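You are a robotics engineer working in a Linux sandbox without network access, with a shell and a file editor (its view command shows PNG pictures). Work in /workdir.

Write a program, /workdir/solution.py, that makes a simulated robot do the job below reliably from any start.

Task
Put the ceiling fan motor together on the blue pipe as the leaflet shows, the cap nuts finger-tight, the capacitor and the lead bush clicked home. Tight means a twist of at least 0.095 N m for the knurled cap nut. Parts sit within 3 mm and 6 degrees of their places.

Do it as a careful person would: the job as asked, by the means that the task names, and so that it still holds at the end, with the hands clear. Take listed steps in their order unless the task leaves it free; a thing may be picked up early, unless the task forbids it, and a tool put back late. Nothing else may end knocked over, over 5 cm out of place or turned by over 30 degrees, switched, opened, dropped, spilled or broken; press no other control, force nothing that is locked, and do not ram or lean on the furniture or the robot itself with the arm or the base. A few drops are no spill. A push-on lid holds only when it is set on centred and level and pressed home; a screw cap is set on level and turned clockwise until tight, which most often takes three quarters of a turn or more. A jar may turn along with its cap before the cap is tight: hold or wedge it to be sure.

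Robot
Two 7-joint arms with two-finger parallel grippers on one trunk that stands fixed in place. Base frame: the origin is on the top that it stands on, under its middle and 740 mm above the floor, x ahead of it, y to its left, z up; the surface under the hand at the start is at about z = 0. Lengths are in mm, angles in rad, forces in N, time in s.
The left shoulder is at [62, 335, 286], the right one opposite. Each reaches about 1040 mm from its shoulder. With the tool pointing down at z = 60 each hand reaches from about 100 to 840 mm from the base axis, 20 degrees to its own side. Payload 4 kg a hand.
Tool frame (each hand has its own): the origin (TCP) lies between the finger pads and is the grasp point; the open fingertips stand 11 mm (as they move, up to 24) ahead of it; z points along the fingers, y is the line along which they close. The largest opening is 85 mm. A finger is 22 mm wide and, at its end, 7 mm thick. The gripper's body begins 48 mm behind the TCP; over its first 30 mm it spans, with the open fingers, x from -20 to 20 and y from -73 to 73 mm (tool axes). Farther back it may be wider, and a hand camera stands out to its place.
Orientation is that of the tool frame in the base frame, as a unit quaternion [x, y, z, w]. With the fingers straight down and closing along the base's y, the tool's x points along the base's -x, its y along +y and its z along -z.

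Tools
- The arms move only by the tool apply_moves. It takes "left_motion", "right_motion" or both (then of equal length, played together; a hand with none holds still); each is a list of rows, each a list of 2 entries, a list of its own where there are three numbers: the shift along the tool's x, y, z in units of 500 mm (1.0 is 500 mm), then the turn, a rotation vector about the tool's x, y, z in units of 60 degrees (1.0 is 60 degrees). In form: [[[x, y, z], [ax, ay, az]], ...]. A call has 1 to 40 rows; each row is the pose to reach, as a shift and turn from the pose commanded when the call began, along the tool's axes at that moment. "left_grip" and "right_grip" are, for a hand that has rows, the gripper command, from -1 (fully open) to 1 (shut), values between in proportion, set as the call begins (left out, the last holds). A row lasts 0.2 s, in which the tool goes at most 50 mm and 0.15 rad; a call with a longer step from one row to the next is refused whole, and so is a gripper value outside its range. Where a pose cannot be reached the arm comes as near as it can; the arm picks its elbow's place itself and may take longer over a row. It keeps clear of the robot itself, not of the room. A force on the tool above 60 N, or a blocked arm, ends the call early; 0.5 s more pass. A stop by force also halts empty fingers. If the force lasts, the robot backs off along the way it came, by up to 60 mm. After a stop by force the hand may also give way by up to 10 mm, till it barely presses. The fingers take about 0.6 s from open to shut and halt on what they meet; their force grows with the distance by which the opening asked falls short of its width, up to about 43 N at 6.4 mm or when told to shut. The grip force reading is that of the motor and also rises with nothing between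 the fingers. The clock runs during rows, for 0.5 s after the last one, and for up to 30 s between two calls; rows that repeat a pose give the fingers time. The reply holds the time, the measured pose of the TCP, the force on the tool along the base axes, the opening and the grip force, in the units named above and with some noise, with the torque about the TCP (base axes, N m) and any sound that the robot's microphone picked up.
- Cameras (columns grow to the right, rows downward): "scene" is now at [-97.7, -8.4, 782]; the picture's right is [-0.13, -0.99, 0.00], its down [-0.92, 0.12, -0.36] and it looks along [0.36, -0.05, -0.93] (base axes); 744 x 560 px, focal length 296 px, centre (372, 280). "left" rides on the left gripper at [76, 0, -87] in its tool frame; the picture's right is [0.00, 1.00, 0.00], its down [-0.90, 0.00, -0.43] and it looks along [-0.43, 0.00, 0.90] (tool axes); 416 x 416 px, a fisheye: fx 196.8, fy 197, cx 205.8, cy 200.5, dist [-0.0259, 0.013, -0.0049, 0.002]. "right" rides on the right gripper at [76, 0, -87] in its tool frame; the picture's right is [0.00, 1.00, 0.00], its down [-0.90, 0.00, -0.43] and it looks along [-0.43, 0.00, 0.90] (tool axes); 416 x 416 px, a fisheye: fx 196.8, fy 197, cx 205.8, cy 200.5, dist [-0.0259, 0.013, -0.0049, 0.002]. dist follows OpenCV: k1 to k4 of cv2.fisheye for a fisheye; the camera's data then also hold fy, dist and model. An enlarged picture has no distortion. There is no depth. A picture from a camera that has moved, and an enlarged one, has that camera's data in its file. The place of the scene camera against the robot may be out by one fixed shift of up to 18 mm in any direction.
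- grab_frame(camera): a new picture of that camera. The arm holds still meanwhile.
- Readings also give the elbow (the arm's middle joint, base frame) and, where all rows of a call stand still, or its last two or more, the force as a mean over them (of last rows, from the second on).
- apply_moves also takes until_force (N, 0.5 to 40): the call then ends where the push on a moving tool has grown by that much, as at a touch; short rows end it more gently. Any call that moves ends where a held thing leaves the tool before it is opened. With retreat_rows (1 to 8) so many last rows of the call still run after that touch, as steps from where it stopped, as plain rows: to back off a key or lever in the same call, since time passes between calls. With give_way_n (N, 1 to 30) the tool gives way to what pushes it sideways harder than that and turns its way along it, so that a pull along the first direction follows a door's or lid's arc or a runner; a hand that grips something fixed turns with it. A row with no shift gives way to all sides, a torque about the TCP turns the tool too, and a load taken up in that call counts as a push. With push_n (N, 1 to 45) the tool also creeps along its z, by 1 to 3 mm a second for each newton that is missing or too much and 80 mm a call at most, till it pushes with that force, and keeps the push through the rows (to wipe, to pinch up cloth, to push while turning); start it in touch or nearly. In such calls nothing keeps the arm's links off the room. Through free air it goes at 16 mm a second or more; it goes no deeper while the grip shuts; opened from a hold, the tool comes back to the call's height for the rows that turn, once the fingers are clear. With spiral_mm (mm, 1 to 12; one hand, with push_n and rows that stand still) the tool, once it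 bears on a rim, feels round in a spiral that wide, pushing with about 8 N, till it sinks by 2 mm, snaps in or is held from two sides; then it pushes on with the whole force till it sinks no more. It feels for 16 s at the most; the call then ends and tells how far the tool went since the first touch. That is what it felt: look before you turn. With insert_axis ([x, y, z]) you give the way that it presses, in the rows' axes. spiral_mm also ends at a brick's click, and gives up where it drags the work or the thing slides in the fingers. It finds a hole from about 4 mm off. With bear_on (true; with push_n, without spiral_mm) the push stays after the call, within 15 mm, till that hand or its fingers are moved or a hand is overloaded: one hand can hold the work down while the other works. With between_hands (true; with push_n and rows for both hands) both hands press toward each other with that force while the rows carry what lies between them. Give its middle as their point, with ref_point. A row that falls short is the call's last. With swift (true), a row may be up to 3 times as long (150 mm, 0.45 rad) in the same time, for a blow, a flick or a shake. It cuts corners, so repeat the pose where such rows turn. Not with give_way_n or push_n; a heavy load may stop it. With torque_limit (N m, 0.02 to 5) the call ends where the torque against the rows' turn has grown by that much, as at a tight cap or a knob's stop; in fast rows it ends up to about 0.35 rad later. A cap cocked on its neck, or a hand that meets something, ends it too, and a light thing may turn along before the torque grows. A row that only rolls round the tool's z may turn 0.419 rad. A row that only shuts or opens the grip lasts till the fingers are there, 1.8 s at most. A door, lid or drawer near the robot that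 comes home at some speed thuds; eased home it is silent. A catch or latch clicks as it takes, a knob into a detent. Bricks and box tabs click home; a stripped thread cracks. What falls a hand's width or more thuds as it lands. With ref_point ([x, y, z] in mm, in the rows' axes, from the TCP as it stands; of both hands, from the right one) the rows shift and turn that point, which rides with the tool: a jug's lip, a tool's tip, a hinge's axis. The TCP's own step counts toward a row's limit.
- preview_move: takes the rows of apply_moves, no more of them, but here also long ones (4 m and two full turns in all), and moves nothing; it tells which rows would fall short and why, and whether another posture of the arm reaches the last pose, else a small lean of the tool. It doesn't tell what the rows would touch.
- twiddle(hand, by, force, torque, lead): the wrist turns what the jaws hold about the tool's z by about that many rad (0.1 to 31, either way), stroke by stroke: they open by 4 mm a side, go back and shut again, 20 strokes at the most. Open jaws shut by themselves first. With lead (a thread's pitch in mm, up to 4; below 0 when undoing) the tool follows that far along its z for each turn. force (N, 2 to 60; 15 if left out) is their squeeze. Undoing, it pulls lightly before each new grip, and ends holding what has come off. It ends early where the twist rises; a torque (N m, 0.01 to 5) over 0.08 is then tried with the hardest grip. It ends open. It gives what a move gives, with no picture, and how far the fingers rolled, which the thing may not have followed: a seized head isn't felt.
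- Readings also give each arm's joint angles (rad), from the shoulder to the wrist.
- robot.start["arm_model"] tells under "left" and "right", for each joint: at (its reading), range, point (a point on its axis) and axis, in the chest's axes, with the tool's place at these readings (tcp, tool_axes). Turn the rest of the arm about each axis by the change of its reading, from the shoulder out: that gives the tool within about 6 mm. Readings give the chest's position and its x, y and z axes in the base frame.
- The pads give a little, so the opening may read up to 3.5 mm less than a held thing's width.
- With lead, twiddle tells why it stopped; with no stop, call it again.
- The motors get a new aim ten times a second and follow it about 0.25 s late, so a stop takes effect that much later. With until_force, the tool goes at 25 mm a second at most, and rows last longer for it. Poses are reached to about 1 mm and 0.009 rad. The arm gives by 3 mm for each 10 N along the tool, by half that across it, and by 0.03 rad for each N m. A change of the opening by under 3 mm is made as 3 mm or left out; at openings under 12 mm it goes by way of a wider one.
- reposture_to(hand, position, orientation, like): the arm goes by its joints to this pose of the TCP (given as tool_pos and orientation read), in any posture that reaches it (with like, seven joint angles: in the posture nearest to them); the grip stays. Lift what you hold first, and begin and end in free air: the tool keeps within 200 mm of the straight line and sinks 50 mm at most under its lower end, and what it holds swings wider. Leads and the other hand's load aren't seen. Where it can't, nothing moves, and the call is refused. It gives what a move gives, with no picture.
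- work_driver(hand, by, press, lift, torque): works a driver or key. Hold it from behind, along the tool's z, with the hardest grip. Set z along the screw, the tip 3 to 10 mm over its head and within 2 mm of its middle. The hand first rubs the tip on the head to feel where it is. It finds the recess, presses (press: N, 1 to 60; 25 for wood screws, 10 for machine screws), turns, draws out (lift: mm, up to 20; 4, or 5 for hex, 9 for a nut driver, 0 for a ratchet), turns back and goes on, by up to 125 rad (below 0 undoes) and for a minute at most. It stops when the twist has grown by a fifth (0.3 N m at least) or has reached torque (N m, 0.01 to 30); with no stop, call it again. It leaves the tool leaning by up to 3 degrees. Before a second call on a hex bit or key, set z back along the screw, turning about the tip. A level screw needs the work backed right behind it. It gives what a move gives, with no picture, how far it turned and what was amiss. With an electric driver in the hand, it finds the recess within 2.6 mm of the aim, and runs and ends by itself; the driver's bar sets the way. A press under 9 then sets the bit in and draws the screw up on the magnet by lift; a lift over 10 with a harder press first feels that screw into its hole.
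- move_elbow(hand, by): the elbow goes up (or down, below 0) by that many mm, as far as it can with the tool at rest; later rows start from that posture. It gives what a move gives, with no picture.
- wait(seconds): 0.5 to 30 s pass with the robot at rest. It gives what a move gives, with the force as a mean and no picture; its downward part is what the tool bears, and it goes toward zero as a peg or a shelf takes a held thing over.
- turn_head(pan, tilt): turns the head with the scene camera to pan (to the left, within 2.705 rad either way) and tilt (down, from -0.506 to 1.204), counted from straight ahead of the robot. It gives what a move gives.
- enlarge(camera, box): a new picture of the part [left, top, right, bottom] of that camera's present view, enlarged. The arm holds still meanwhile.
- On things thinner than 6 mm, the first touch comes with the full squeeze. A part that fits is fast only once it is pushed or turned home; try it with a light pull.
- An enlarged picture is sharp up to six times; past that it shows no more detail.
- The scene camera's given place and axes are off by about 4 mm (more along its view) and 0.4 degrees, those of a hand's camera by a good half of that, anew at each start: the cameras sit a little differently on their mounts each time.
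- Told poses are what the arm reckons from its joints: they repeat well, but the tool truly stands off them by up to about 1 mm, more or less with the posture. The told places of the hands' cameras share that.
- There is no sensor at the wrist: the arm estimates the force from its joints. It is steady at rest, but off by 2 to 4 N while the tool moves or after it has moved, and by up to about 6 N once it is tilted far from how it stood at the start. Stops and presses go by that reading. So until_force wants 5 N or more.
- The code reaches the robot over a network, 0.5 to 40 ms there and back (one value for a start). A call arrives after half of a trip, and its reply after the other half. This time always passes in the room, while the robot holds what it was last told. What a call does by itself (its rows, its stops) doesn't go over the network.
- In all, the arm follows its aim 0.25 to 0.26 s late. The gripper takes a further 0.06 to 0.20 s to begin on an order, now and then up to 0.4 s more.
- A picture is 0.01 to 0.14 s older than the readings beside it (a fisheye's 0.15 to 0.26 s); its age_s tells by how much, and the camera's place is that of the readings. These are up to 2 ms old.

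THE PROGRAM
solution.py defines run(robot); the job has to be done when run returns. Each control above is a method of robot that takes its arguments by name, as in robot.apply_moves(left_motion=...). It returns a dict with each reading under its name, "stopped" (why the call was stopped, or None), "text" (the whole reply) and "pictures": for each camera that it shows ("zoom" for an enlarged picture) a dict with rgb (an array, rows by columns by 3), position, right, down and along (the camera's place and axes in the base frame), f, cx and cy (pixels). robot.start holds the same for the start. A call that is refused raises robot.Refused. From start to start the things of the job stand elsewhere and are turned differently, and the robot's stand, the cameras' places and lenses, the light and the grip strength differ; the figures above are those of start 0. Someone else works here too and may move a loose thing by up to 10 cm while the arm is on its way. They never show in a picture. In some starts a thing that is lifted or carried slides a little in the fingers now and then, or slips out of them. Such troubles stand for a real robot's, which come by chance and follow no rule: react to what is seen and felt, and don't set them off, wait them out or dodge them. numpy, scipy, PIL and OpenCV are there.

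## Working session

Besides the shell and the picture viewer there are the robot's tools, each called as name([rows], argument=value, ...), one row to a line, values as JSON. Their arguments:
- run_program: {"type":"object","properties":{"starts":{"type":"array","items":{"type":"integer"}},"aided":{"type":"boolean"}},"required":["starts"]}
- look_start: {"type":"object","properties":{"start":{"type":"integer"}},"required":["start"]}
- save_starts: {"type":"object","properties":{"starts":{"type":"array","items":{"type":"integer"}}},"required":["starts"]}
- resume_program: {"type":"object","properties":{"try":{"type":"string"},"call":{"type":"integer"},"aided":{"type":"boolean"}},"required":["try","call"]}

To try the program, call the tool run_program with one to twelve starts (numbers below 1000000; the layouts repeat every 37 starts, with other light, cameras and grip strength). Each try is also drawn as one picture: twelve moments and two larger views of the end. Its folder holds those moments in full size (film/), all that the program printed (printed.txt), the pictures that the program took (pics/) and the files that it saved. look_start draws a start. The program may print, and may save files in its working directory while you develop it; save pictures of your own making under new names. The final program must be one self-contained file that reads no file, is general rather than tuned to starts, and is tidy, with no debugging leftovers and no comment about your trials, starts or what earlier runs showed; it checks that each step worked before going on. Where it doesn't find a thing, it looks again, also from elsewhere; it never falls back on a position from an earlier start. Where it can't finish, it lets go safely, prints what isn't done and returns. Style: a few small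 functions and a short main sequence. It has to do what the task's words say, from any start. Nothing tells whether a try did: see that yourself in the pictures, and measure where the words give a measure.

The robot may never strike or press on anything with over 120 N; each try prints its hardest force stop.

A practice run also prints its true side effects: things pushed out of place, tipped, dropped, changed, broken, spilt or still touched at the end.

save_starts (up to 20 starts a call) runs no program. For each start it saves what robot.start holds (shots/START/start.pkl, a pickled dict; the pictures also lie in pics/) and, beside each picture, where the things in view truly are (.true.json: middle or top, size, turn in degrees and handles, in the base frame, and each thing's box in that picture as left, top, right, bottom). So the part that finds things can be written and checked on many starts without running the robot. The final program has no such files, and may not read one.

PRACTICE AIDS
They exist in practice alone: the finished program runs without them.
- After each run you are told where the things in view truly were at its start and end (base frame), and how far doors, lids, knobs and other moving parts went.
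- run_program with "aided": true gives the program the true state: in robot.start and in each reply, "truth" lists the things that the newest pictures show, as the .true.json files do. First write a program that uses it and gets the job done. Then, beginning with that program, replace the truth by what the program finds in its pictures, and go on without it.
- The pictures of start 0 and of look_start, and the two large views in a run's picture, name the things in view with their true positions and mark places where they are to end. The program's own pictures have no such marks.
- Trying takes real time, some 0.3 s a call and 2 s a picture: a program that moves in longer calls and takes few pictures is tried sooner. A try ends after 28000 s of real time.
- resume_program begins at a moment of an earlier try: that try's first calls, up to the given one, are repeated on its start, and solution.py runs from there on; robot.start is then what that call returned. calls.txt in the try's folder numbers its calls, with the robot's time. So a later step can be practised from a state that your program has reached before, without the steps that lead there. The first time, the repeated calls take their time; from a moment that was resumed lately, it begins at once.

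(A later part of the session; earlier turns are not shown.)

```bash
cd /workdir; cat src/c_vision.py
```

```text
# ---------------------------------------------------------------- seeing

def project(view, points):
    rays = np.asarray(points, float) - view['position']
    x, y, z = rays @ view['right'], rays @ view['down'], rays @ view['along']
    scale = 1 / np.maximum(z, 1e-3)
    if view.get('model') == 'fisheye':
        angle = np.arctan2(np.hypot(x, y), z)
        scale = angle * np.polyval([*view['dist'][::-1], 1], angle ** 2) / (np.hypot(x, y) + 1e-9)
    return np.stack([view['cx'] + view['f'] * x * scale, view['cy'] + view['f'] * y * scale], -1)


def carried_view(pose, view):
    axes = {name: pose[:3, :3] @ view[name] for name in ('right', 'down', 'along')}
    return dict(view, position=carry(pose, view['position']), **axes)


def corrected(view, error):
    """The view with its camera shifted and turned by six numbers, in the camera's own axes."""
    axes = np.array([view['right'], view['down'], view['along']])
    right, down, along = turn(*error[3:])[:3, :3] @ axes
    return dict(view, position=view['position'] + error[:3] @ axes, right=right, down=down, along=along)


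def colours_at(view, pixels):
    """Logarithms of red, green and blue at a two-dimensional array of pixels; nan off the picture."""
    pixels = np.clip(pixels - .5, -9, 9999).astype(np.float32)
    return cv2.remap(np.log(view['rgb'].astype(np.float32) + 4), pixels[..., 0], pixels[..., 1],
                     cv2.INTER_LINEAR, borderValue=(np.nan,) * 3)


HUES = {'table': [(-.2, -.24), (-.13, -.33)], 'neutral': [(0, -.08), (-.05, .08)], 'brown': [(.33, -.19)],
        'wood': [(.27, -.52)], 'brass': [(.22, -.95), (0, -.7), (.05, -1.1)], 'copper': [(.58, -.75)],
        'red': [(.74, -.27)], 'blue': [(-.3, .45)], 'pipe': [(-.75, .2)]}


def sort_colours(image):
    """A mask for each colour; hue and brightness are judged against the green of the table."""
    seen = ~np.isnan(image).any(-1)
    image = np.nan_to_num(image)
    hue = image[..., ::2] - image[..., 1:2]
    green = seen & (length(hue - HUES['table'][0]) < .12)
    if green.sum() > 500:
        hue += HUES['table'][0] - np.median(hue[green], 0) + (.02, 0)
    nearest = np.argmin([np.min([length((hue - h) * (1, .6)) for h in hues], 0) for hues in HUES.values()], 0)
    masks = {name: seen & (nearest == i) for i, name in enumerate(HUES)}
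    table = masks['table'].astype(np.float32)
    total, weight = (cv2.blur(cv2.blur(x, (61, 61)), (61, 61)) for x in (image[..., 1] * table, table))
    usual = (image[..., 1] * table).sum() / (table.sum() + 1)
    bright = image[..., 1] - (total + .01 * usual) / (weight + .01)
    masks['dark'] = (masks['neutral'] | masks['table']) & (bright < -.45)
    masks['table'] &= abs(bright) < .45
    masks['grey'] = masks['neutral'] & (bright > -.35)
    glaring = image[..., 1] > np.log(245)
    masks['white'] = masks['neutral'] & ((bright > .3) | glaring)
    masks['warm'] = masks['copper'] | masks['brown'] | masks['wood'] | masks['red']
    red, green, blue = np.moveaxis(cv2.GaussianBlur(image, (0, 0), .6) - cv2.GaussianBlur(image, (0, 0), 3), -1, 0)
    masks.update(seen=seen, ruddy=hue[..., 0] > .06, lighter=green > .03, bluer=blue - red > .06,
                 yellower=(green - blue > .06) | (glaring & (hue[..., 1] < -.2)))
    return {name: cv2.GaussianBlur(mask.astype(np.float32), (0, 0), .7) for name, mask in masks.items()}


class Plan:
    """The table seen from straight above, a pixel to the millimetre, sorted into colours."""
    LEVEL = 10.

    def __init__(self, views, low, high):
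        self.eye, self.low = views[0]['position'], np.round(low)
        self.xy = np.stack(np.meshgrid(*map(np.arange, self.low, high), indexing='ij'), -1)
        points = np.dstack([self.xy, np.full(self.xy.shape[:2], self.LEVEL)])
        image = np.full(points.shape, np.nan, np.float32)
        for view in views:
            image = np.where(np.isnan(image), colours_at(view, project(view, points)), image)
        for border in image[:3], image[-3:], image[:, :3], image[:, -3:]:
            border[:] = np.nan
        self.masks = sort_colours(image)

    def read(self, image, points):
        index = np.clip(np.round(points - self.low).astype(int), 0, np.array(image.shape) - 1)
        return image[index[..., 0], index[..., 1]]

    def share(self, colour, points):
        """How much of each set of points (on the last but one axis) has this colour."""
        share = self.read(self.masks[colour.lstrip('-')], points).mean(-1)
        return 1 - share if colour[0] == '-' else share

    def clearance(self, points):
        """How far each point is from all that is not bare table."""
        bare = cv2.blur(self.masks['table'], (7, 7)) > .5
        return self.read(cv2.distanceTransform(bare.astype(np.uint8), cv2.DIST_L2, 3), points)

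    def slide(self, xy, level, new_level):
        """Where the line of sight through xy at one height is at another."""
        return self.eye[:2] + (xy - self.eye[:2]) * (self.eye[2] - new_level) / (self.eye[2] - level)

    def share_at(self, colour, thing, points):
        return self.share(colour, self.slide(carry(thing.pose, raised(points, 0))[:, :2], thing.kind.level, self.LEVEL))

    def bare(self, thing):
        return self.share_at('table', thing, disc(thing.kind.radius))

    def takes_in(self, thing):
        return self.share_at('seen', thing, ring(thing.kind.radius + 4)) > .9

    def table(self):
        """The lowest and highest x and y of the table top."""
        _, labels, stats, _ = cv2.connectedComponentsWithStats((cv2.blur(self.masks['table'], (9, 9)) > .7).astype(np.uint8))
        points = self.xy[labels == 1 + np.argmax(stats[1:, cv2.CC_STAT_AREA])]
        return self.slide(np.percentile(points, (.2, 99.8), axis=0), self.LEVEL, 0)

    def find(self, kind):
        """(score, pose) of the places that show the marks of this kind, the best first."""
        scale = (self.eye[2] - self.LEVEL) / (self.eye[2] - kind.level)
        (colour, points), step = kind.marks[0], 1 + int(kind.radius // 50)
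        size = int(2 * abs(points).max()) + 5
        near = cv2.blur(self.masks[colour], (size, size)) > .06
        near &= cv2.blur(self.masks['table'], (size + 80, size + 80)) > .1
        spots, found = self.xy[::step, ::step][near[::step, ::step]], []
        first = self.share(colour, spots[:, None] + points * scale)
        for yaw in kind.yaws:
            xy, score = spots[first > kind.least], first[first > kind.least]
            for colour, points in kind.marks[1:]:
                score = score * self.share(colour, xy[:, None] + points @ turn(z=yaw)[:2, :2].T * scale)
                xy, score = xy[score > kind.least], score[score > kind.least]
            found.append(np.column_stack([score, xy, np.full(len(xy), yaw)]))
        found, results = np.vstack(found), []
        while len(found):
            best = found[np.argmax(found[:, 0])]
            same = length(found[:, 1:3] - best[1:3]) < 2 * kind.radius
            top = found[same & (found[:, 0] > .93 * best[0]) & (abs(found[:, 3] - best[3]) < .3)].mean(0)
            results.append((best[0], shift(*self.slide(top[1:3], self.LEVEL, kind.level)) @ turn(z=top[3])))
            found = found[~same]
        return results


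def likeliest(views, poses, contrast, inside, outside):
    """Of many poses of a thing, the one at which its points inside stand out most evenly from those outside."""
    poses = np.array(poses)

    def shades(view, points):
        placed = points @ poses[:, :3, :3].transpose(0, 2, 1) + poses[:, None, :3, 3]
        return colours_at(view, project(view, placed)) @ contrast

    pairs = [(shades(view, inside), shades(view, outside)) for view in views]
    clearness = np.min([(a.mean(1) - b.mean(1)) / (a.std(1) + b.std(1) + .2) for a, b in pairs], 0)
    return poses[np.argmax(np.nan_to_num(clearness, nan=-9))]


def turned_to_studs(views, pose, contrast, height):
    """The pose turned by up to 45 degrees, so that the places of the studs show this contrast."""
    inside, outside = (raised((STUDS[:, None] + points).reshape(-1, 2), height) for points in (disc(2), ring(5.5)))
    return likeliest(views, [pose @ turn(z=yaw) for yaw in np.arange(-.79, .79, .008)], contrast, inside, outside)


def tilted_stator(views, pose):
    """The stator's pose from two views: first the middle of its windings, then the end of its shaft."""
    windings, others = (raised(np.vstack([ring(r, count=24) for r in radii]), 36) for radii in ((31, 43, 49), (21, 62)))
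    for step, tilt in (2, .015), (.75, .005):
        places = [shift(x, y, z) @ pose for x, y, z in step * np.array(list(product(range(-12, 13), repeat=3)))]
        middle = likeliest(views, places, RED, windings, others) @ shift(z=36)
        tilts = [middle @ turn(x, y) for x, y in product(tilt * np.arange(-36, 37), repeat=2)]
        poses = [tilted @ shift(z=z - 36) for tilted in tilts for z in (-6, -3, 0, 3, 6)]
        pose = likeliest(views, poses, -LIGHT, raised(disc(2.5), 118), raised(ring(4.6), 118))
    return pose


POINTS = 60


def outline(view, pose, edges):
    """Points of these edges as the view sees them, with their tangents and contrasts."""
    out = raised(ring(1, count=POINTS), 0) @ pose[:3, :3].T
    along, points = np.cross(pose[:3, 2], out), []
    for _, profile, middle in edges:
        radius, height = profile.T
        stack = carry(pose, middle) + abs(radius)[:, None, None] * out + height[:, None, None] * pose[:3, 2]
        across = np.cross(along, view['position'] - stack.mean(0))
        points.append(stack[np.argmax((stack * across).sum(-1) * np.sign(radius[0]), 0), np.arange(POINTS)])
    return np.vstack(points), np.tile(along, (len(edges), 1)), np.repeat([e[0] for e in edges], POINTS, 0)


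def find_edges(view, pose, edges, reach):
    """Where the picture shows each outline point, within reach mm: pixels, normals, found or not.

    The normals are scaled to the error that is expected: a pixel or 0.2 mm."""
    points, tangents, contrasts = outline(view, pose, edges)
    pixels, scale = project(view, points), view['f'] / length(points.mean(0) - view['position'])
    along = unit(project(view, points + .1 * tangents) - pixels)
    normals, span = along[:, ::-1] * (-1, 1), max(2, reach * scale)
    steps = np.arange(-span - 2, span + 2.1, .5)
    lines = pixels[:, None] + normals[:, None] * steps[:, None]
    profile = np.mean([colours_at(view, lines + k * along[:, None]) for k in (-1.5, 0, 1.5)], 0)
    fall = -np.nan_to_num(gaussian_filter1d((profile * contrasts[:, None]).sum(-1), 2, axis=1, order=1))
    peak = 4 + np.argmax(fall[:, 4:-4], 1)
    before, top, after = (fall[np.arange(len(peak)), peak + k] for k in (-1, 0, 1))
    offset = steps[peak] + np.clip(.25 * (before - after) / np.minimum(before - 2 * top + after, -1e-9), -.5, .5)
    found = (top >= before) & (top >= after) & (top > .015)
    return pixels + normals * offset[:, None], normals / max(1, .2 * scale), found


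def fit(model, spread, reach):
    """Fits model(x), a list of (view, pose, edges), to the pictures; x is expected within spread of 0.

    Each edge may also look a little too wide or narrow. Returns x and the share of the outline confirmed."""
    spread, x = np.array(spread, float), np.zeros(len(spread))
    for span in reach * np.array([1, .7, .4, .2, .15, .15]):
        pixels, normals, found = map(np.concatenate, zip(*(find_edges(*m, span) for m in model(x * spread))))

        def miss(x):
            drawn = np.vstack([project(m[0], outline(*m)[0]) for m in model(x * spread)])
            return ((drawn - pixels) * normals).sum(1)

        left, widths = miss(x), .7 * np.repeat(np.eye(len(found) // POINTS), POINTS, 0)
        slopes = np.column_stack([(miss(x + 1e-3 * d) - left) / 1e-3 for d in np.eye(len(x))] + [widths])
        prior, step = np.pad(x, (0, widths.shape[1])), np.zeros(slopes.shape[1])
        for scale in np.geomspace(2 * max(np.median(abs(left)), 1), 1, 8):
            weight = .2 * found / (1 + ((left + slopes @ step) / scale) ** 2) ** 2
            step = np.linalg.solve(slopes.T @ (weight[:, None] * slopes) + np.eye(len(step)), -slopes.T @ (weight * left) - prior)
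        x = x + step[:len(x)]
    return x * spread, np.mean(found & (abs(left + slopes @ step) < 1))


def refine(views, pose, edges, spread, reach=3.):
    """The pose, shifted and turned in its own axes until its edges lie on those in the views, and how well."""
    def moved(x):
        return pose @ shift(*x[:3]) @ turn(*x[3:])

    x, quality = fit(lambda x: [(view, moved(x), edges) for view in views], spread, reach)
    return moved(x), quality


def locate(view, part):
    """The pose of a part in a close view, which may show it a few millimetres off, or None."""
    lying = part.pose[2, 2] < .5
    spread = {'stator': (1, 1, 1, .015, .015, 0), 'housing': (1, 1, 1, .01, .01, 0)}.get(part.name, (2, 2, .1, 0, 0, .03))
    best, pose = 0, None
    for xy in np.vstack([(0, 0), ring(4.5, count=6)])[:7 if part.name != 'stator' else 1]:
        found, quality = refine([view], shift(*xy) @ part.pose, part.kind.edges, (.1, 2, 2, .02, 0, 0) if lying else spread)
        if quality > max(best + .05, .3):
            best, pose = quality, found
        if best > .85:
            break
    return None if lying and best and not shows_dark_end(view, pose) else pose


def shows_dark_end(view, pose):
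    shades = colours_at(view, project(view, carry(pose, raised(disc(8), 48))[None]))
    return np.median(shades[..., 1]) < np.log(np.median(view['rgb'][..., 1]) + 4) - .5
```

```bash
cd /workdir; cat src/d_arm.py src/e_bench.py
```

```text
# ---------------------------------------------------------------- an arm

UPPER_ARM, FOREARM, HAND = 420.8, 314.4, 309.5
LIMITS = np.array([3, 2.15, 3, 2.5, 3, 2, 3])
OPEN = 85.


def fingertip(gap):
    """How far the fingertips stand ahead of the TCP."""
    return np.sqrt(56 ** 2 - (gap / 2 - 6.2) ** 2) - 31.8


def hand_balls(poses, gap):
    """Balls (x, y, z, radius) that fill the hand and its camera at each of these poses."""
    half, tip = gap / 2, fingertip(gap)
    finger = (7.3, 3.5, 4, 3.7), (7.3, 3.5, 12, 3.7), (5, 7, 23, 7), (5, 8, 35, 7), (5, 16, 44, 8), (5, 23.5, 53, 8)
    side = [(way * x, half + y, tip - z, radius) for x, y, z, radius in finger for way in (-1, 1)]
    side += [(0, 56 + .12 * gap, -76, 14), (0, 25, -68, 20), (58, 30, -152, 27)]
    middle = [(0, 0, -68, 20), (0, 0, -115, 40), (-35, 0, -102, 22), (45, 0, -110, 25), (81, 0, -99, 22),
              (58, 0, -152, 27), (0, 0, -170, 46), (0, 0, -240, 46), (0, 0, -HAND, 50)]
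    balls = np.vstack([side, np.array(side) * (1, -1, 1, 1), middle])
    return np.vstack([np.column_stack([carry(pose, balls[:, :3]), balls[:, 3]]) for pose in poses])


class Arm:
    def __init__(self, robot, side):
        self.robot, self.side, self.left = robot, side, 1 if side == 'left' else -1
        self.shoulder = np.array([60., 330. * self.left, 286.])
        self.heard_snap = False
        self.call('wait', seconds=.5)
        self.lens = carried_view(inv(self.pose), robot.grab_frame(camera=side)['pictures'][side])
        self.lens_error = np.zeros(6)
        self.load = None    # the thing in the fingers, with its pose in the tool frame
        self.parked = False

    def call(self, control, **arguments):
        """Returns why the control was stopped, if it was."""
        try:
            self.reply = getattr(self.robot, control)(**arguments)
        except self.robot.Refused as refusal:
            raise NoWay(f'{control} was refused: {refusal}')
        self.gap = self.reply[f'{self.side}_finger_gap']
        self.pose = shift(*self.reply[f'{self.side}_tool_pos'])
        self.pose[:3, :3] = Rotation.from_quat(self.reply[f'{self.side}_orientation']).as_matrix()
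        self.heard_snap |= 'snap' in self.reply['text'].partition('heard:')[2]
        return self.reply['stopped']

    def joints_for(self, pose):
        """Joint angles that reach the pose with the elbow up, or None."""
        wrist = at(pose) - HAND * pose[:3, 2] - self.shoulder
        reach, swing = length(wrist), np.arctan2(wrist[1], wrist[0])
        if not 250 < reach < 730:
            return None
        shoulder = np.arccos(wrist[2] / reach) - np.arccos((UPPER_ARM ** 2 + reach ** 2 - FOREARM ** 2) / (2 * UPPER_ARM * reach))
        elbow = np.arccos((reach ** 2 - UPPER_ARM ** 2 - FOREARM ** 2) / (2 * UPPER_ARM * FOREARM))
        hand = (turn(z=swing) @ turn(y=shoulder + elbow)).T @ pose @ turn(z=np.pi)
        way = 1 if hand[0, 2] >= -.5 * abs(hand[1, 2]) else -1
        return np.array([swing, shoulder, 0, elbow, np.arctan2(way * hand[1, 2], way * hand[0, 2]),
                         way * np.arccos(np.clip(hand[2, 2], -1, 1)), np.arctan2(way * hand[2, 1], -way * hand[2, 0])])

    def pose_for(self, joints):
        swing, shoulder, _, elbow, twist, bend, roll = joints
        wrist = shift(*self.shoulder) @ turn(z=swing) @ turn(y=shoulder) @ shift(z=UPPER_ARM) @ turn(y=elbow) @ shift(z=FOREARM)
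        return wrist @ turn(z=twist) @ turn(y=bend) @ turn(z=roll - np.pi) @ shift(z=HAND)

    def swung(self, pose, share):
        """The pose swung round the shoulder, from straight ahead (share 0) to where it is (share 1)."""
        x, y, _ = at(pose) - HAND * pose[:3, 2] - self.shoulder
        return shift(*self.shoulder) @ turn(z=(share - 1) * np.arctan2(y, x)) @ shift(*-self.shoulder) @ pose

    def jump(self, pose):
        """Goes to the pose by the joints, and back again if it meets something."""
        signs = (-1, 1, 1, 1, 1, 1, 1) if self.left > 0 else (1, 1, -1, 1, -1, 1, -1)
        joints, start = self.joints_for(pose), self.pose
        if joints is None:
            raise Failed('the arm cannot get there')
        self.parked = False
        stopped = self.reposture(pose, like=(joints * signs).tolist())
        if stopped and 'left the tool' not in stopped:
            self.reposture(start)
        if stopped:
            raise Failed(stopped)

    def reposture(self, pose, **like):
        return self.call('reposture_to', hand=self.side, position=at(pose).tolist(),
                         orientation=Rotation.from_matrix(pose[:3, :3]).as_quat().tolist(), **like)

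    def rows(self, poses):
        changes = [inv(self.pose) @ pose for pose in poses]
        return {f'{self.side}_motion': [[(at(c) / 500).tolist(), (spin(c) * 3 / np.pi).tolist()] for c in changes]}

    def line(self, goal, step):
        change = inv(self.pose) @ goal
        count = min(int(max(length(at(change)) / step, length(spin(change)) / .14)) + 1, 39)
        return [self.pose @ shift(*at(change) * t) @ turn(*spin(change) * t) for t in np.arange(1, count + 1) / count]

    def move(self, goal, step=40.):
        """Goes to the pose in a straight line through free air."""
        stopped = self.call('apply_moves', **self.rows(self.line(goal, step) + [goal]))
        if stopped or not alike(self.pose, goal, 6, .06):
            raise Failed(stopped or 'the arm fell short')

    def feel(self, goal, force=7., step=2.):
        """Goes slowly towards the pose until it meets this force."""
        self.call('apply_moves', until_force=force, **self.rows(self.line(goal, step)))

    def spiral(self):
        """Feels round for the way down."""
        self.call('apply_moves', push_n=10, spiral_mm=4, insert_axis=(-self.pose[2, :3]).tolist(), **self.rows([self.pose]))

    def can_follow(self, poses):
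        return 'fall short' not in self.robot.preview_move(**self.rows(poses))['text']

    def grip(self, gap):
        if abs(gap - self.gap) > 3:
            self.call('apply_moves', **{f'{self.side}_grip': 1 - 2 * gap / OPEN}, **self.rows([self.pose]))

    def holds(self, kind):
        return kind.width - 4.5 < self.gap < kind.width + 2.5

    def foot(self):
        """How high the foot of the load is."""
        return (self.pose @ self.load.pose)[2, 3]

    def camera(self, pose):
        return carried_view(pose, self.lens)

    def look(self, points):
        """An enlarged picture of these points from the hand's camera."""
        pixels = project(self.camera(self.pose), points)
        middle = np.clip((pixels.max(0) + pixels.min(0)) / 2, 35, 381)
        half = max(35, np.ptp(pixels, axis=0).max() / 2 + 12)
        box = np.clip([*(middle - half), *(middle + half)], 0, 416)
        return corrected(self.robot.enlarge(camera=self.side, box=box.tolist())['pictures']['zoom'], self.lens_error)

    def look_at(self, pose, edges):
        return self.look(outline(self.camera(self.pose), pose, edges)[0])


# ---------------------------------------------------------------- what is known of the table

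ROBOT = np.array([rod(52, 75), rod(34, 135, 36, bottom=100), rod(35, 200, -10), rod(40, 400, -45, bottom=200),
                  rod(52, 340, 60, 330), rod(52, 340, 60, -330)])


class Bench:
    def __init__(self, plan):
        housings, leaflets = plan.find(HOUSING_ON_PIPE), plan.find(LEAFLET)
        if not housings or not leaflets:
            raise Failed('the housing or the leaflet is not to be seen')
        self.leaflet, self.walls = leaflets[0][1], plan.table()
        self.set_site(housings[0][1] @ turn(z=np.round(heading(self.leaflet) / (np.pi / 2) - 1) * np.pi / 2))
        self.loose = []
        self.unseen = self.spots = np.zeros((0, 2))
        self.clearance = np.zeros(0)

    def set_site(self, pose):
        """Notes where the empty housing stands on the pipe; its x is towards the right of the leaflet."""
        self.site, self.housing = at_height(pose, 0), Thing('housing', at_height(pose, ON_PIPE))
        self.fixed = [Thing('pipe', self.site), self.housing]

    def room(self, balls, loose):
        """The distance from each ball to each obstacle: tubes, the leaflet on its easel, and the walls."""
        x, y, inner, outer, bottom, top = np.vstack([ROBOT] + [thing.solids() for thing in self.fixed + loose]).T
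        radial = np.hypot(balls[:, :1] - x, balls[:, 1:2] - y)
        side, level = np.maximum(inner - radial, radial - outer), np.maximum(bottom - balls[:, 2:3], balls[:, 2:3] - top)
        tubes = np.where((side > 0) & (level > 0), np.hypot(side, level), np.maximum(side, level))
        x, y, z = carry(inv(self.leaflet), balls[:, :3]).T
        leaflet = np.max([.5 * z - .866 * (x + 16), abs(y) - 222, z - 268, x - 190], 0)
        walls = np.minimum(balls[:, :2] - self.walls[0] + (100, 0), self.walls[1] - balls[:, :2]).min(1)
        return np.column_stack([tubes, leaflet, np.where(balls[:, 2] > 30, walls, 999)]) - balls[:, 3:]

    def room_at(self, places, height, loose):
        return self.room(raised(raised(places, height), 0), loose).min(1)

    def others(self, thing):
        """What the hand has to keep clear of when it takes this thing."""
        return [other for other in self.loose if other is not thing and (thing.name, other.name) != ('washer', 'rail')]

    def hidden(self, eye, point, loose):
        line = point + (eye - point) * np.linspace(.1, 1, 120)[:, None] ** 2
        return self.room(raised(line, 0), loose)[:, :-1].min() < 0

    def update(self, plan):
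        """Takes in the things that the plan shows, and forgets those that it shows to be gone."""
        found, fitted = [], {thing.name for thing in self.fixed} - {'nut', 'washer'}
        old = [thing for thing in self.loose if plan.bare(thing) < .9 and (thing.score or not plan.takes_in(thing))]
        for name, kind in KINDS.items():
            for score, pose in plan.find(kind) if kind.marks else ():
                new = Thing(name, pose, score)
                bigger = [thing for thing in old if thing.kind.radius > 1.4 * kind.radius and thing.part != new.part]
                if new.part not in fitted and plan.takes_in(new) and not self.explained(new, plan, found + bigger):
                    found.append(self.settled(new, plan, found + old))
                    old = [thing for thing in old
                           if not new.stands_for(thing) and not (thing.part == new.part and plan.bare(thing) > .4)]
        self.loose = found + old
        self.unseen = self.unseen[plan.share('table', plan.slide(self.unseen, 0, plan.LEVEL)[:, None] + disc(6)) < .6]

    def explained(self, thing, plan, known):
        """Whether the line of sight to a supposed thing meets one that is known."""
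        level = thing.kind.level if thing.name == 'washer' else 5
        end = np.append(plan.slide(at(thing.pose)[:2], thing.kind.level, level), level)
        return self.hidden(plan.eye, end, known) or self.room(raised([end], 4), known).min() < 0

    def settled(self, thing, plan, known):
        """The thing as it lies: the housing maybe on the pipe, a washer on its rail, a capacitor's print towards x."""
        xy = at(thing.pose)[:2]
        if thing.name == 'lying capacitor':
            ahead, behind = (plan.share_at('lighter', thing, way * patch(range(4, 18), range(-7, 8))) for way in (1, -1))
            thing.pose = thing.pose @ turn(z=np.pi * (behind > ahead))
        if thing.name == 'housing':
            on_pipe = shift(*plan.slide(xy, thing.kind.level, HOUSING_ON_PIPE.level), ON_PIPE)
            thing.pose = (on_pipe if apart(on_pipe, self.site) < 40 else thing.pose) @ turn(z=heading(self.site))
        if thing.name == 'washer':
            thing.pose = shift(*plan.slide(xy, thing.kind.level, 3))
            for rail in (other for other in known if other.name == 'rail'):
                x, y, _ = carry(inv(rail.pose), np.append(xy, 0))
                if abs(x) < 85 and abs(y) < 23:
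                    z, yaw = (RIDGE, 0) if abs(y) < 7.5 else (LEDGE, np.sign(y) * np.pi / 2)
                    thing.pose = shift(*xy, z) @ turn(z=heading(rail.pose) + yaw)
        return thing

    def start_over(self, plan):
        """Takes in a plan of the whole table."""
        self.walls, self.leaflet = plan.table(), (plan.find(LEAFLET) or [(0, self.leaflet)])[0][1]
        cells, self.spots = (patch(*(np.arange(low + 20, high - 15, step) for low, high in self.walls.T)) for step in (10, 25))
        x, y, _ = carry(inv(self.leaflet), raised(cells, 0)).T
        self.unseen = cells[((x < -25) | (abs(y) > 240)) & (length(cells) > 100)]
        self.update(plan)
        sure = [thing for thing in self.loose if thing.score > .65 or thing.kind.radius > 20]
        self.unseen = self.unseen[(self.room_at(self.unseen, 2, sure) > 7) & (self.room_at(self.unseen, 40, []) > 5)]
        self.clearance = plan.clearance(self.spots)

    def hiding_place(self):
        """Places that no camera has seen, the middle of them first; wide ones near the housing are likeliest."""
        near = length(self.unseen[:, None] - self.unseen) < 70
        best = np.argmax(np.minimum(near.sum(1), 50) - length(self.unseen - at(self.site)[:2]) / 8)
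        others = self.unseen[near[best]]
        return np.vstack([self.unseen[best], others[::1 + len(others) // 8]])

    def mark_seen(self, eye, middle):
        distances = length(self.unseen - middle)
        self.unseen = self.unseen[[d > 110 or self.hidden(eye, np.append(xy, 5), self.loose)
                                   for xy, d in zip(self.unseen, distances)]]

    def free_spots(self, radius):
        """(cost, xy) of the best bare places for a thing this big."""
        room = np.min([self.clearance, *(self.room_at(self.spots, z, self.loose) for z in (2, 40))], 0) - radius
        away = length(self.spots - at(self.site)[:2]) - radius
        costs = away / 60 + np.maximum(50 - room, 0) / 4 + np.maximum(200 - self.spots[:, 0], 0) / 20
        costs[(room < 8) | (away < 120)] = np.inf
        return [(costs[i], self.spots[i]) for i in np.argsort(costs)[:80] if costs[i] < np.inf]

    def count(self, name):
        return sum(thing.part == name for thing in self.loose)

    def lacks(self, names):
        """Whether fewer parts are known than this list names."""
        return any(self.count(name) < names.count(name) for name in names)

    def in_the_way(self, name):
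        """The parts that may crowd the one of this name, or cover it if it is not known, the likeliest first."""
        wanted = [thing for thing in self.loose if thing.part == name]
        others = [thing for thing in self.loose if thing.kind.width and thing.part != name]
        if not wanted:
            return sorted((thing for thing in others if thing.kind.radius > 50), key=lambda thing: thing.kind.radius)
        gaps = {thing: apart(thing.pose, wanted[0].pose) - thing.kind.radius for thing in others}
        return sorted((thing for thing in others if gaps[thing] < 70), key=gaps.get)
```

```bash
cd /workdir; cat src/f_steps.py
```

```text
# ---------------------------------------------------------------- the steps of the leaflet

@dataclass(eq=False)
class Step:
    """Heights are those of the part's foot; xy and the guide are in the frame of the site."""
    name: str
    home: float = 0.          # where it ends
    held: float = 0.          # where it comes to rest in the fingers
    entry: float = 0.         # where it can first meet something
    guide: tuple = ()         # edges to aim it by, and their height
    xy: tuple = (0., 0.)
    yaws: tuple = FULL_TURN   # the headings it may have
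    slack: float = 2.         # how much higher it may seem to rest
    finish: str = ''
    aside: Thing = None       # instead of all that: this thing is to be moved to a free place

    def seat(self, site, yaw):
        return site @ shift(*self.xy, self.home) @ turn(z=yaw)

    def takes(self, thing):
        return thing.part == self.name and (not self.aside or apart(thing.pose, self.aside.pose) < thing.kind.radius + 25)


FLANGE, SHAFT = (KINDS['housing'].edges + STUD_ENDS, ON_PIPE), (KINDS['stator'].edges[:1], 44.7)
HOUSING = Step('housing', ON_PIPE, ON_PIPE, 49, (KINDS['pipe'].edges, 0), yaws=(0.,), slack=3)
STEPS = (
    Step('black bearing', 44, 46.5, 98, FLANGE),
    Step('stator', 45, 45, 98, (KINDS['black bearing'].edges, 44), slack=5),
    Step('spacer', 82, 91, 163, SHAFT, slack=5),
    Step('blue bearing', 91, 92.5, 163, SHAFT, slack=5),
    Step('cover', 83, 83, 163, FLANGE, yaws=FULL_TURN[::6], slack=3),
    *(Step('washer', 86.6, 91, 98, ((end,), ON_PIPE), xy, slack=3) for xy, end in zip(STUDS, STUD_ENDS)),
    *(Step('nut', 90, 96, 98, ((end,), ON_PIPE), xy, finish='screw') for xy, end in zip(STUDS, STUD_ENDS)),
    Step('clip', 111, 111, 163, SHAFT, yaws=(0.,)),
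    Step('capacitor', 114, 118.8, 163, (KINDS['clip'].edges, 111), (CUP, 0), finish='click'),
    Step('bush', 153, 153.8, 163, SHAFT, finish='click'))
SMALL_PARTS = [step.name for step in STEPS if KINDS[step.name].radius < 50 and step.name != 'washer']


# ---------------------------------------------------------------- choosing how to go about it

CLEAR = 190.    # fingertips and loads travel at this height
SPARE = 12.     # the fingers open this much wider than the part


@dataclass
class Grasp:
    arm: Arm
    thing: Thing       # as it is known on the table
    part: Thing        # as it will be held: a lying capacitor may be taken as one that is to stand
    grip: np.ndarray   # the tool in the part's frame
    firm: bool         # if not, it is by the edge of the pads, and only good for getting the part out of a corner

    @property
    def pose(self):
        return self.part.pose @ self.grip

    @property
    def gap(self):
        return self.part.kind.width + (SPARE if self.firm else SPARE / 2)

    @property
    def load(self):
        return Thing(self.part.name.replace('leaning ', ''), inv(self.grip))


def grip_pose(kind, side, lean, depth, inset):
    """The tool in the frame of a part; the lower corner of the fingertips is this high and this far off the axis."""
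    tips = shift(np.sign(lean) * (11 * np.cos(lean) - inset), 0, depth + 11 * abs(np.sin(lean)))
    return turn(z=side) @ tips @ pointing(0, lean) @ shift(z=-fingertip(kind.width))


def ways_to_hold(thing):
    """(cost, part, grip, firm) of each way to take a thing."""
    kind, lying = thing.kind, thing.name == 'lying capacitor'
    on_ridge, on_ledge = (thing.name == 'washer' and abs(thing.pose[2, 3] - z) < 2 for z in (RIDGE, LEDGE))
    depth = -4 if on_ridge else kind.grip
    for side, lean in product((0, np.pi) if on_ridge or on_ledge else kind.sides, (0,) if on_ledge else kind.leans):
        inset = min(11 * np.cos(lean), 2.5 / max(np.tan(abs(lean)), 1e-6))
        cost = 15 * lying + 2 * (lean != 0) + 12 * lean ** 2 * (1 + 3 * (0 < depth < 1))
        yield cost, thing, shift(x=6 * on_ledge) @ grip_pose(kind, side, lean, depth, inset), True
    if thing.part in SMALL_PARTS:
        for side, lean in product(kind.sides, (.17, .26, .35, -.17, -.26, -.35)):
            yield 25 + 15 * lying, thing, grip_pose(kind, side, lean, 1, 17), False
    if lying:
        for end, lean in product((0, np.pi), (1.13, .96, .8)):
            part = Thing('capacitor', thing.pose @ turn(z=end) @ shift(-24, 0, 13.5) @ turn(y=np.pi / 2))
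            yield 5 * (1.13 - lean) + 13 * end, part, shift(z=24) @ pointing(0, lean) @ shift(z=5.5 - fingertip(27)), True


def lifted(pose, load=None):
    """The pose raised until the fingertips and the load are at travelling height."""
    lowest = min(carry(pose, (0, 0, 24))[2], (pose @ load.pose)[2, 3] if load else np.inf)
    return shift(z=max(0, CLEAR - lowest)) @ pose


def way_to_pick(grasp):
    """The grasp, the pose from which it is aimed, and the one above that."""
    hover = grasp.pose @ shift(z=-60)
    return [grasp.pose, hover, lifted(hover, grasp.load)]


def way_to_fit(seat, step, load):
    """The pose with the load at rest, one over it, one from which the guide is seen past the load, and one above."""
    rest, over = (at_height(seat, z) @ inv(load.pose) for z in (step.held, step.entry + 25))
    aside = shift(*unit(over[:2, 0]) * -(load.kind.solids[0][3] + 15)) @ over
    return [rest, over, aside, lifted(aside, load)]


def between(path, count=5):
    return [shift(*(at(b) - at(a)) * t) @ a for a, b in zip(path, path[1:]) for t in np.arange(count) / count] + path[-1:]


def load_balls(poses, load):
    return raised(np.vstack([Thing(load.name, pose @ load.pose).rims() for pose in poses]), 0)


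def crowding(bench, balls, loose):
    """A cost for coming near things; infinite on touching one."""
    room = bench.room(balls, loose).min(0)
    return np.inf if room.min() < -1.5 else .15 * (np.maximum(12 - room, 0) ** 2).sum()


def path_cost(bench, arm, path, gap, loose):
    """What speaks against taking the hand through these poses, the last of them first; infinite if it cannot."""
    joints = [arm.joints_for(pose) for pose in path]
    if any(q is None or (abs(q) > LIMITS).any() for q in joints):
        return np.inf
    balls = hand_balls(between(path), gap)
    if (balls[:, 2] - 1.2 * balls[:, 3]).min() < -1.5:
        return np.inf
    now = None if arm.parked else arm.joints_for(arm.pose)
    strain = max(0, (np.abs(joints) - LIMITS + .3).max()) + max(0, .55 - min(q[3] for q in joints))
    strain += .2 * max(0, abs(joints[0][4]) - .8)
    cost = crowding(bench, balls, loose) + 20 * strain + 10 * max(0, np.ptp(joints, axis=0).max() - .9)
    if joints[-1][0] * arm.left > 1.2:
        swing = hand_balls([arm.swung(path[-1], share) for share in np.arange(.3, 1, .1)], gap)
        cost += 4 + min(30, crowding(bench, swing + (0, 0, 0, 10), []))
    return cost + (3 if now is None else .3 * abs(joints[-1] - now).max()) + .2 * abs(joints[0][6])


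def cheapest(options, further_cost):
    """The best of the (cost, option) pairs once the further cost is added, or None."""
    best, least = None, np.inf
    for cost, option in sorted(options, key=lambda pair: pair[0]):
        if cost >= least:
            break
        cost += further_cost(option, least - cost)
        if cost < least:
            best, least = option, cost
    return best
```

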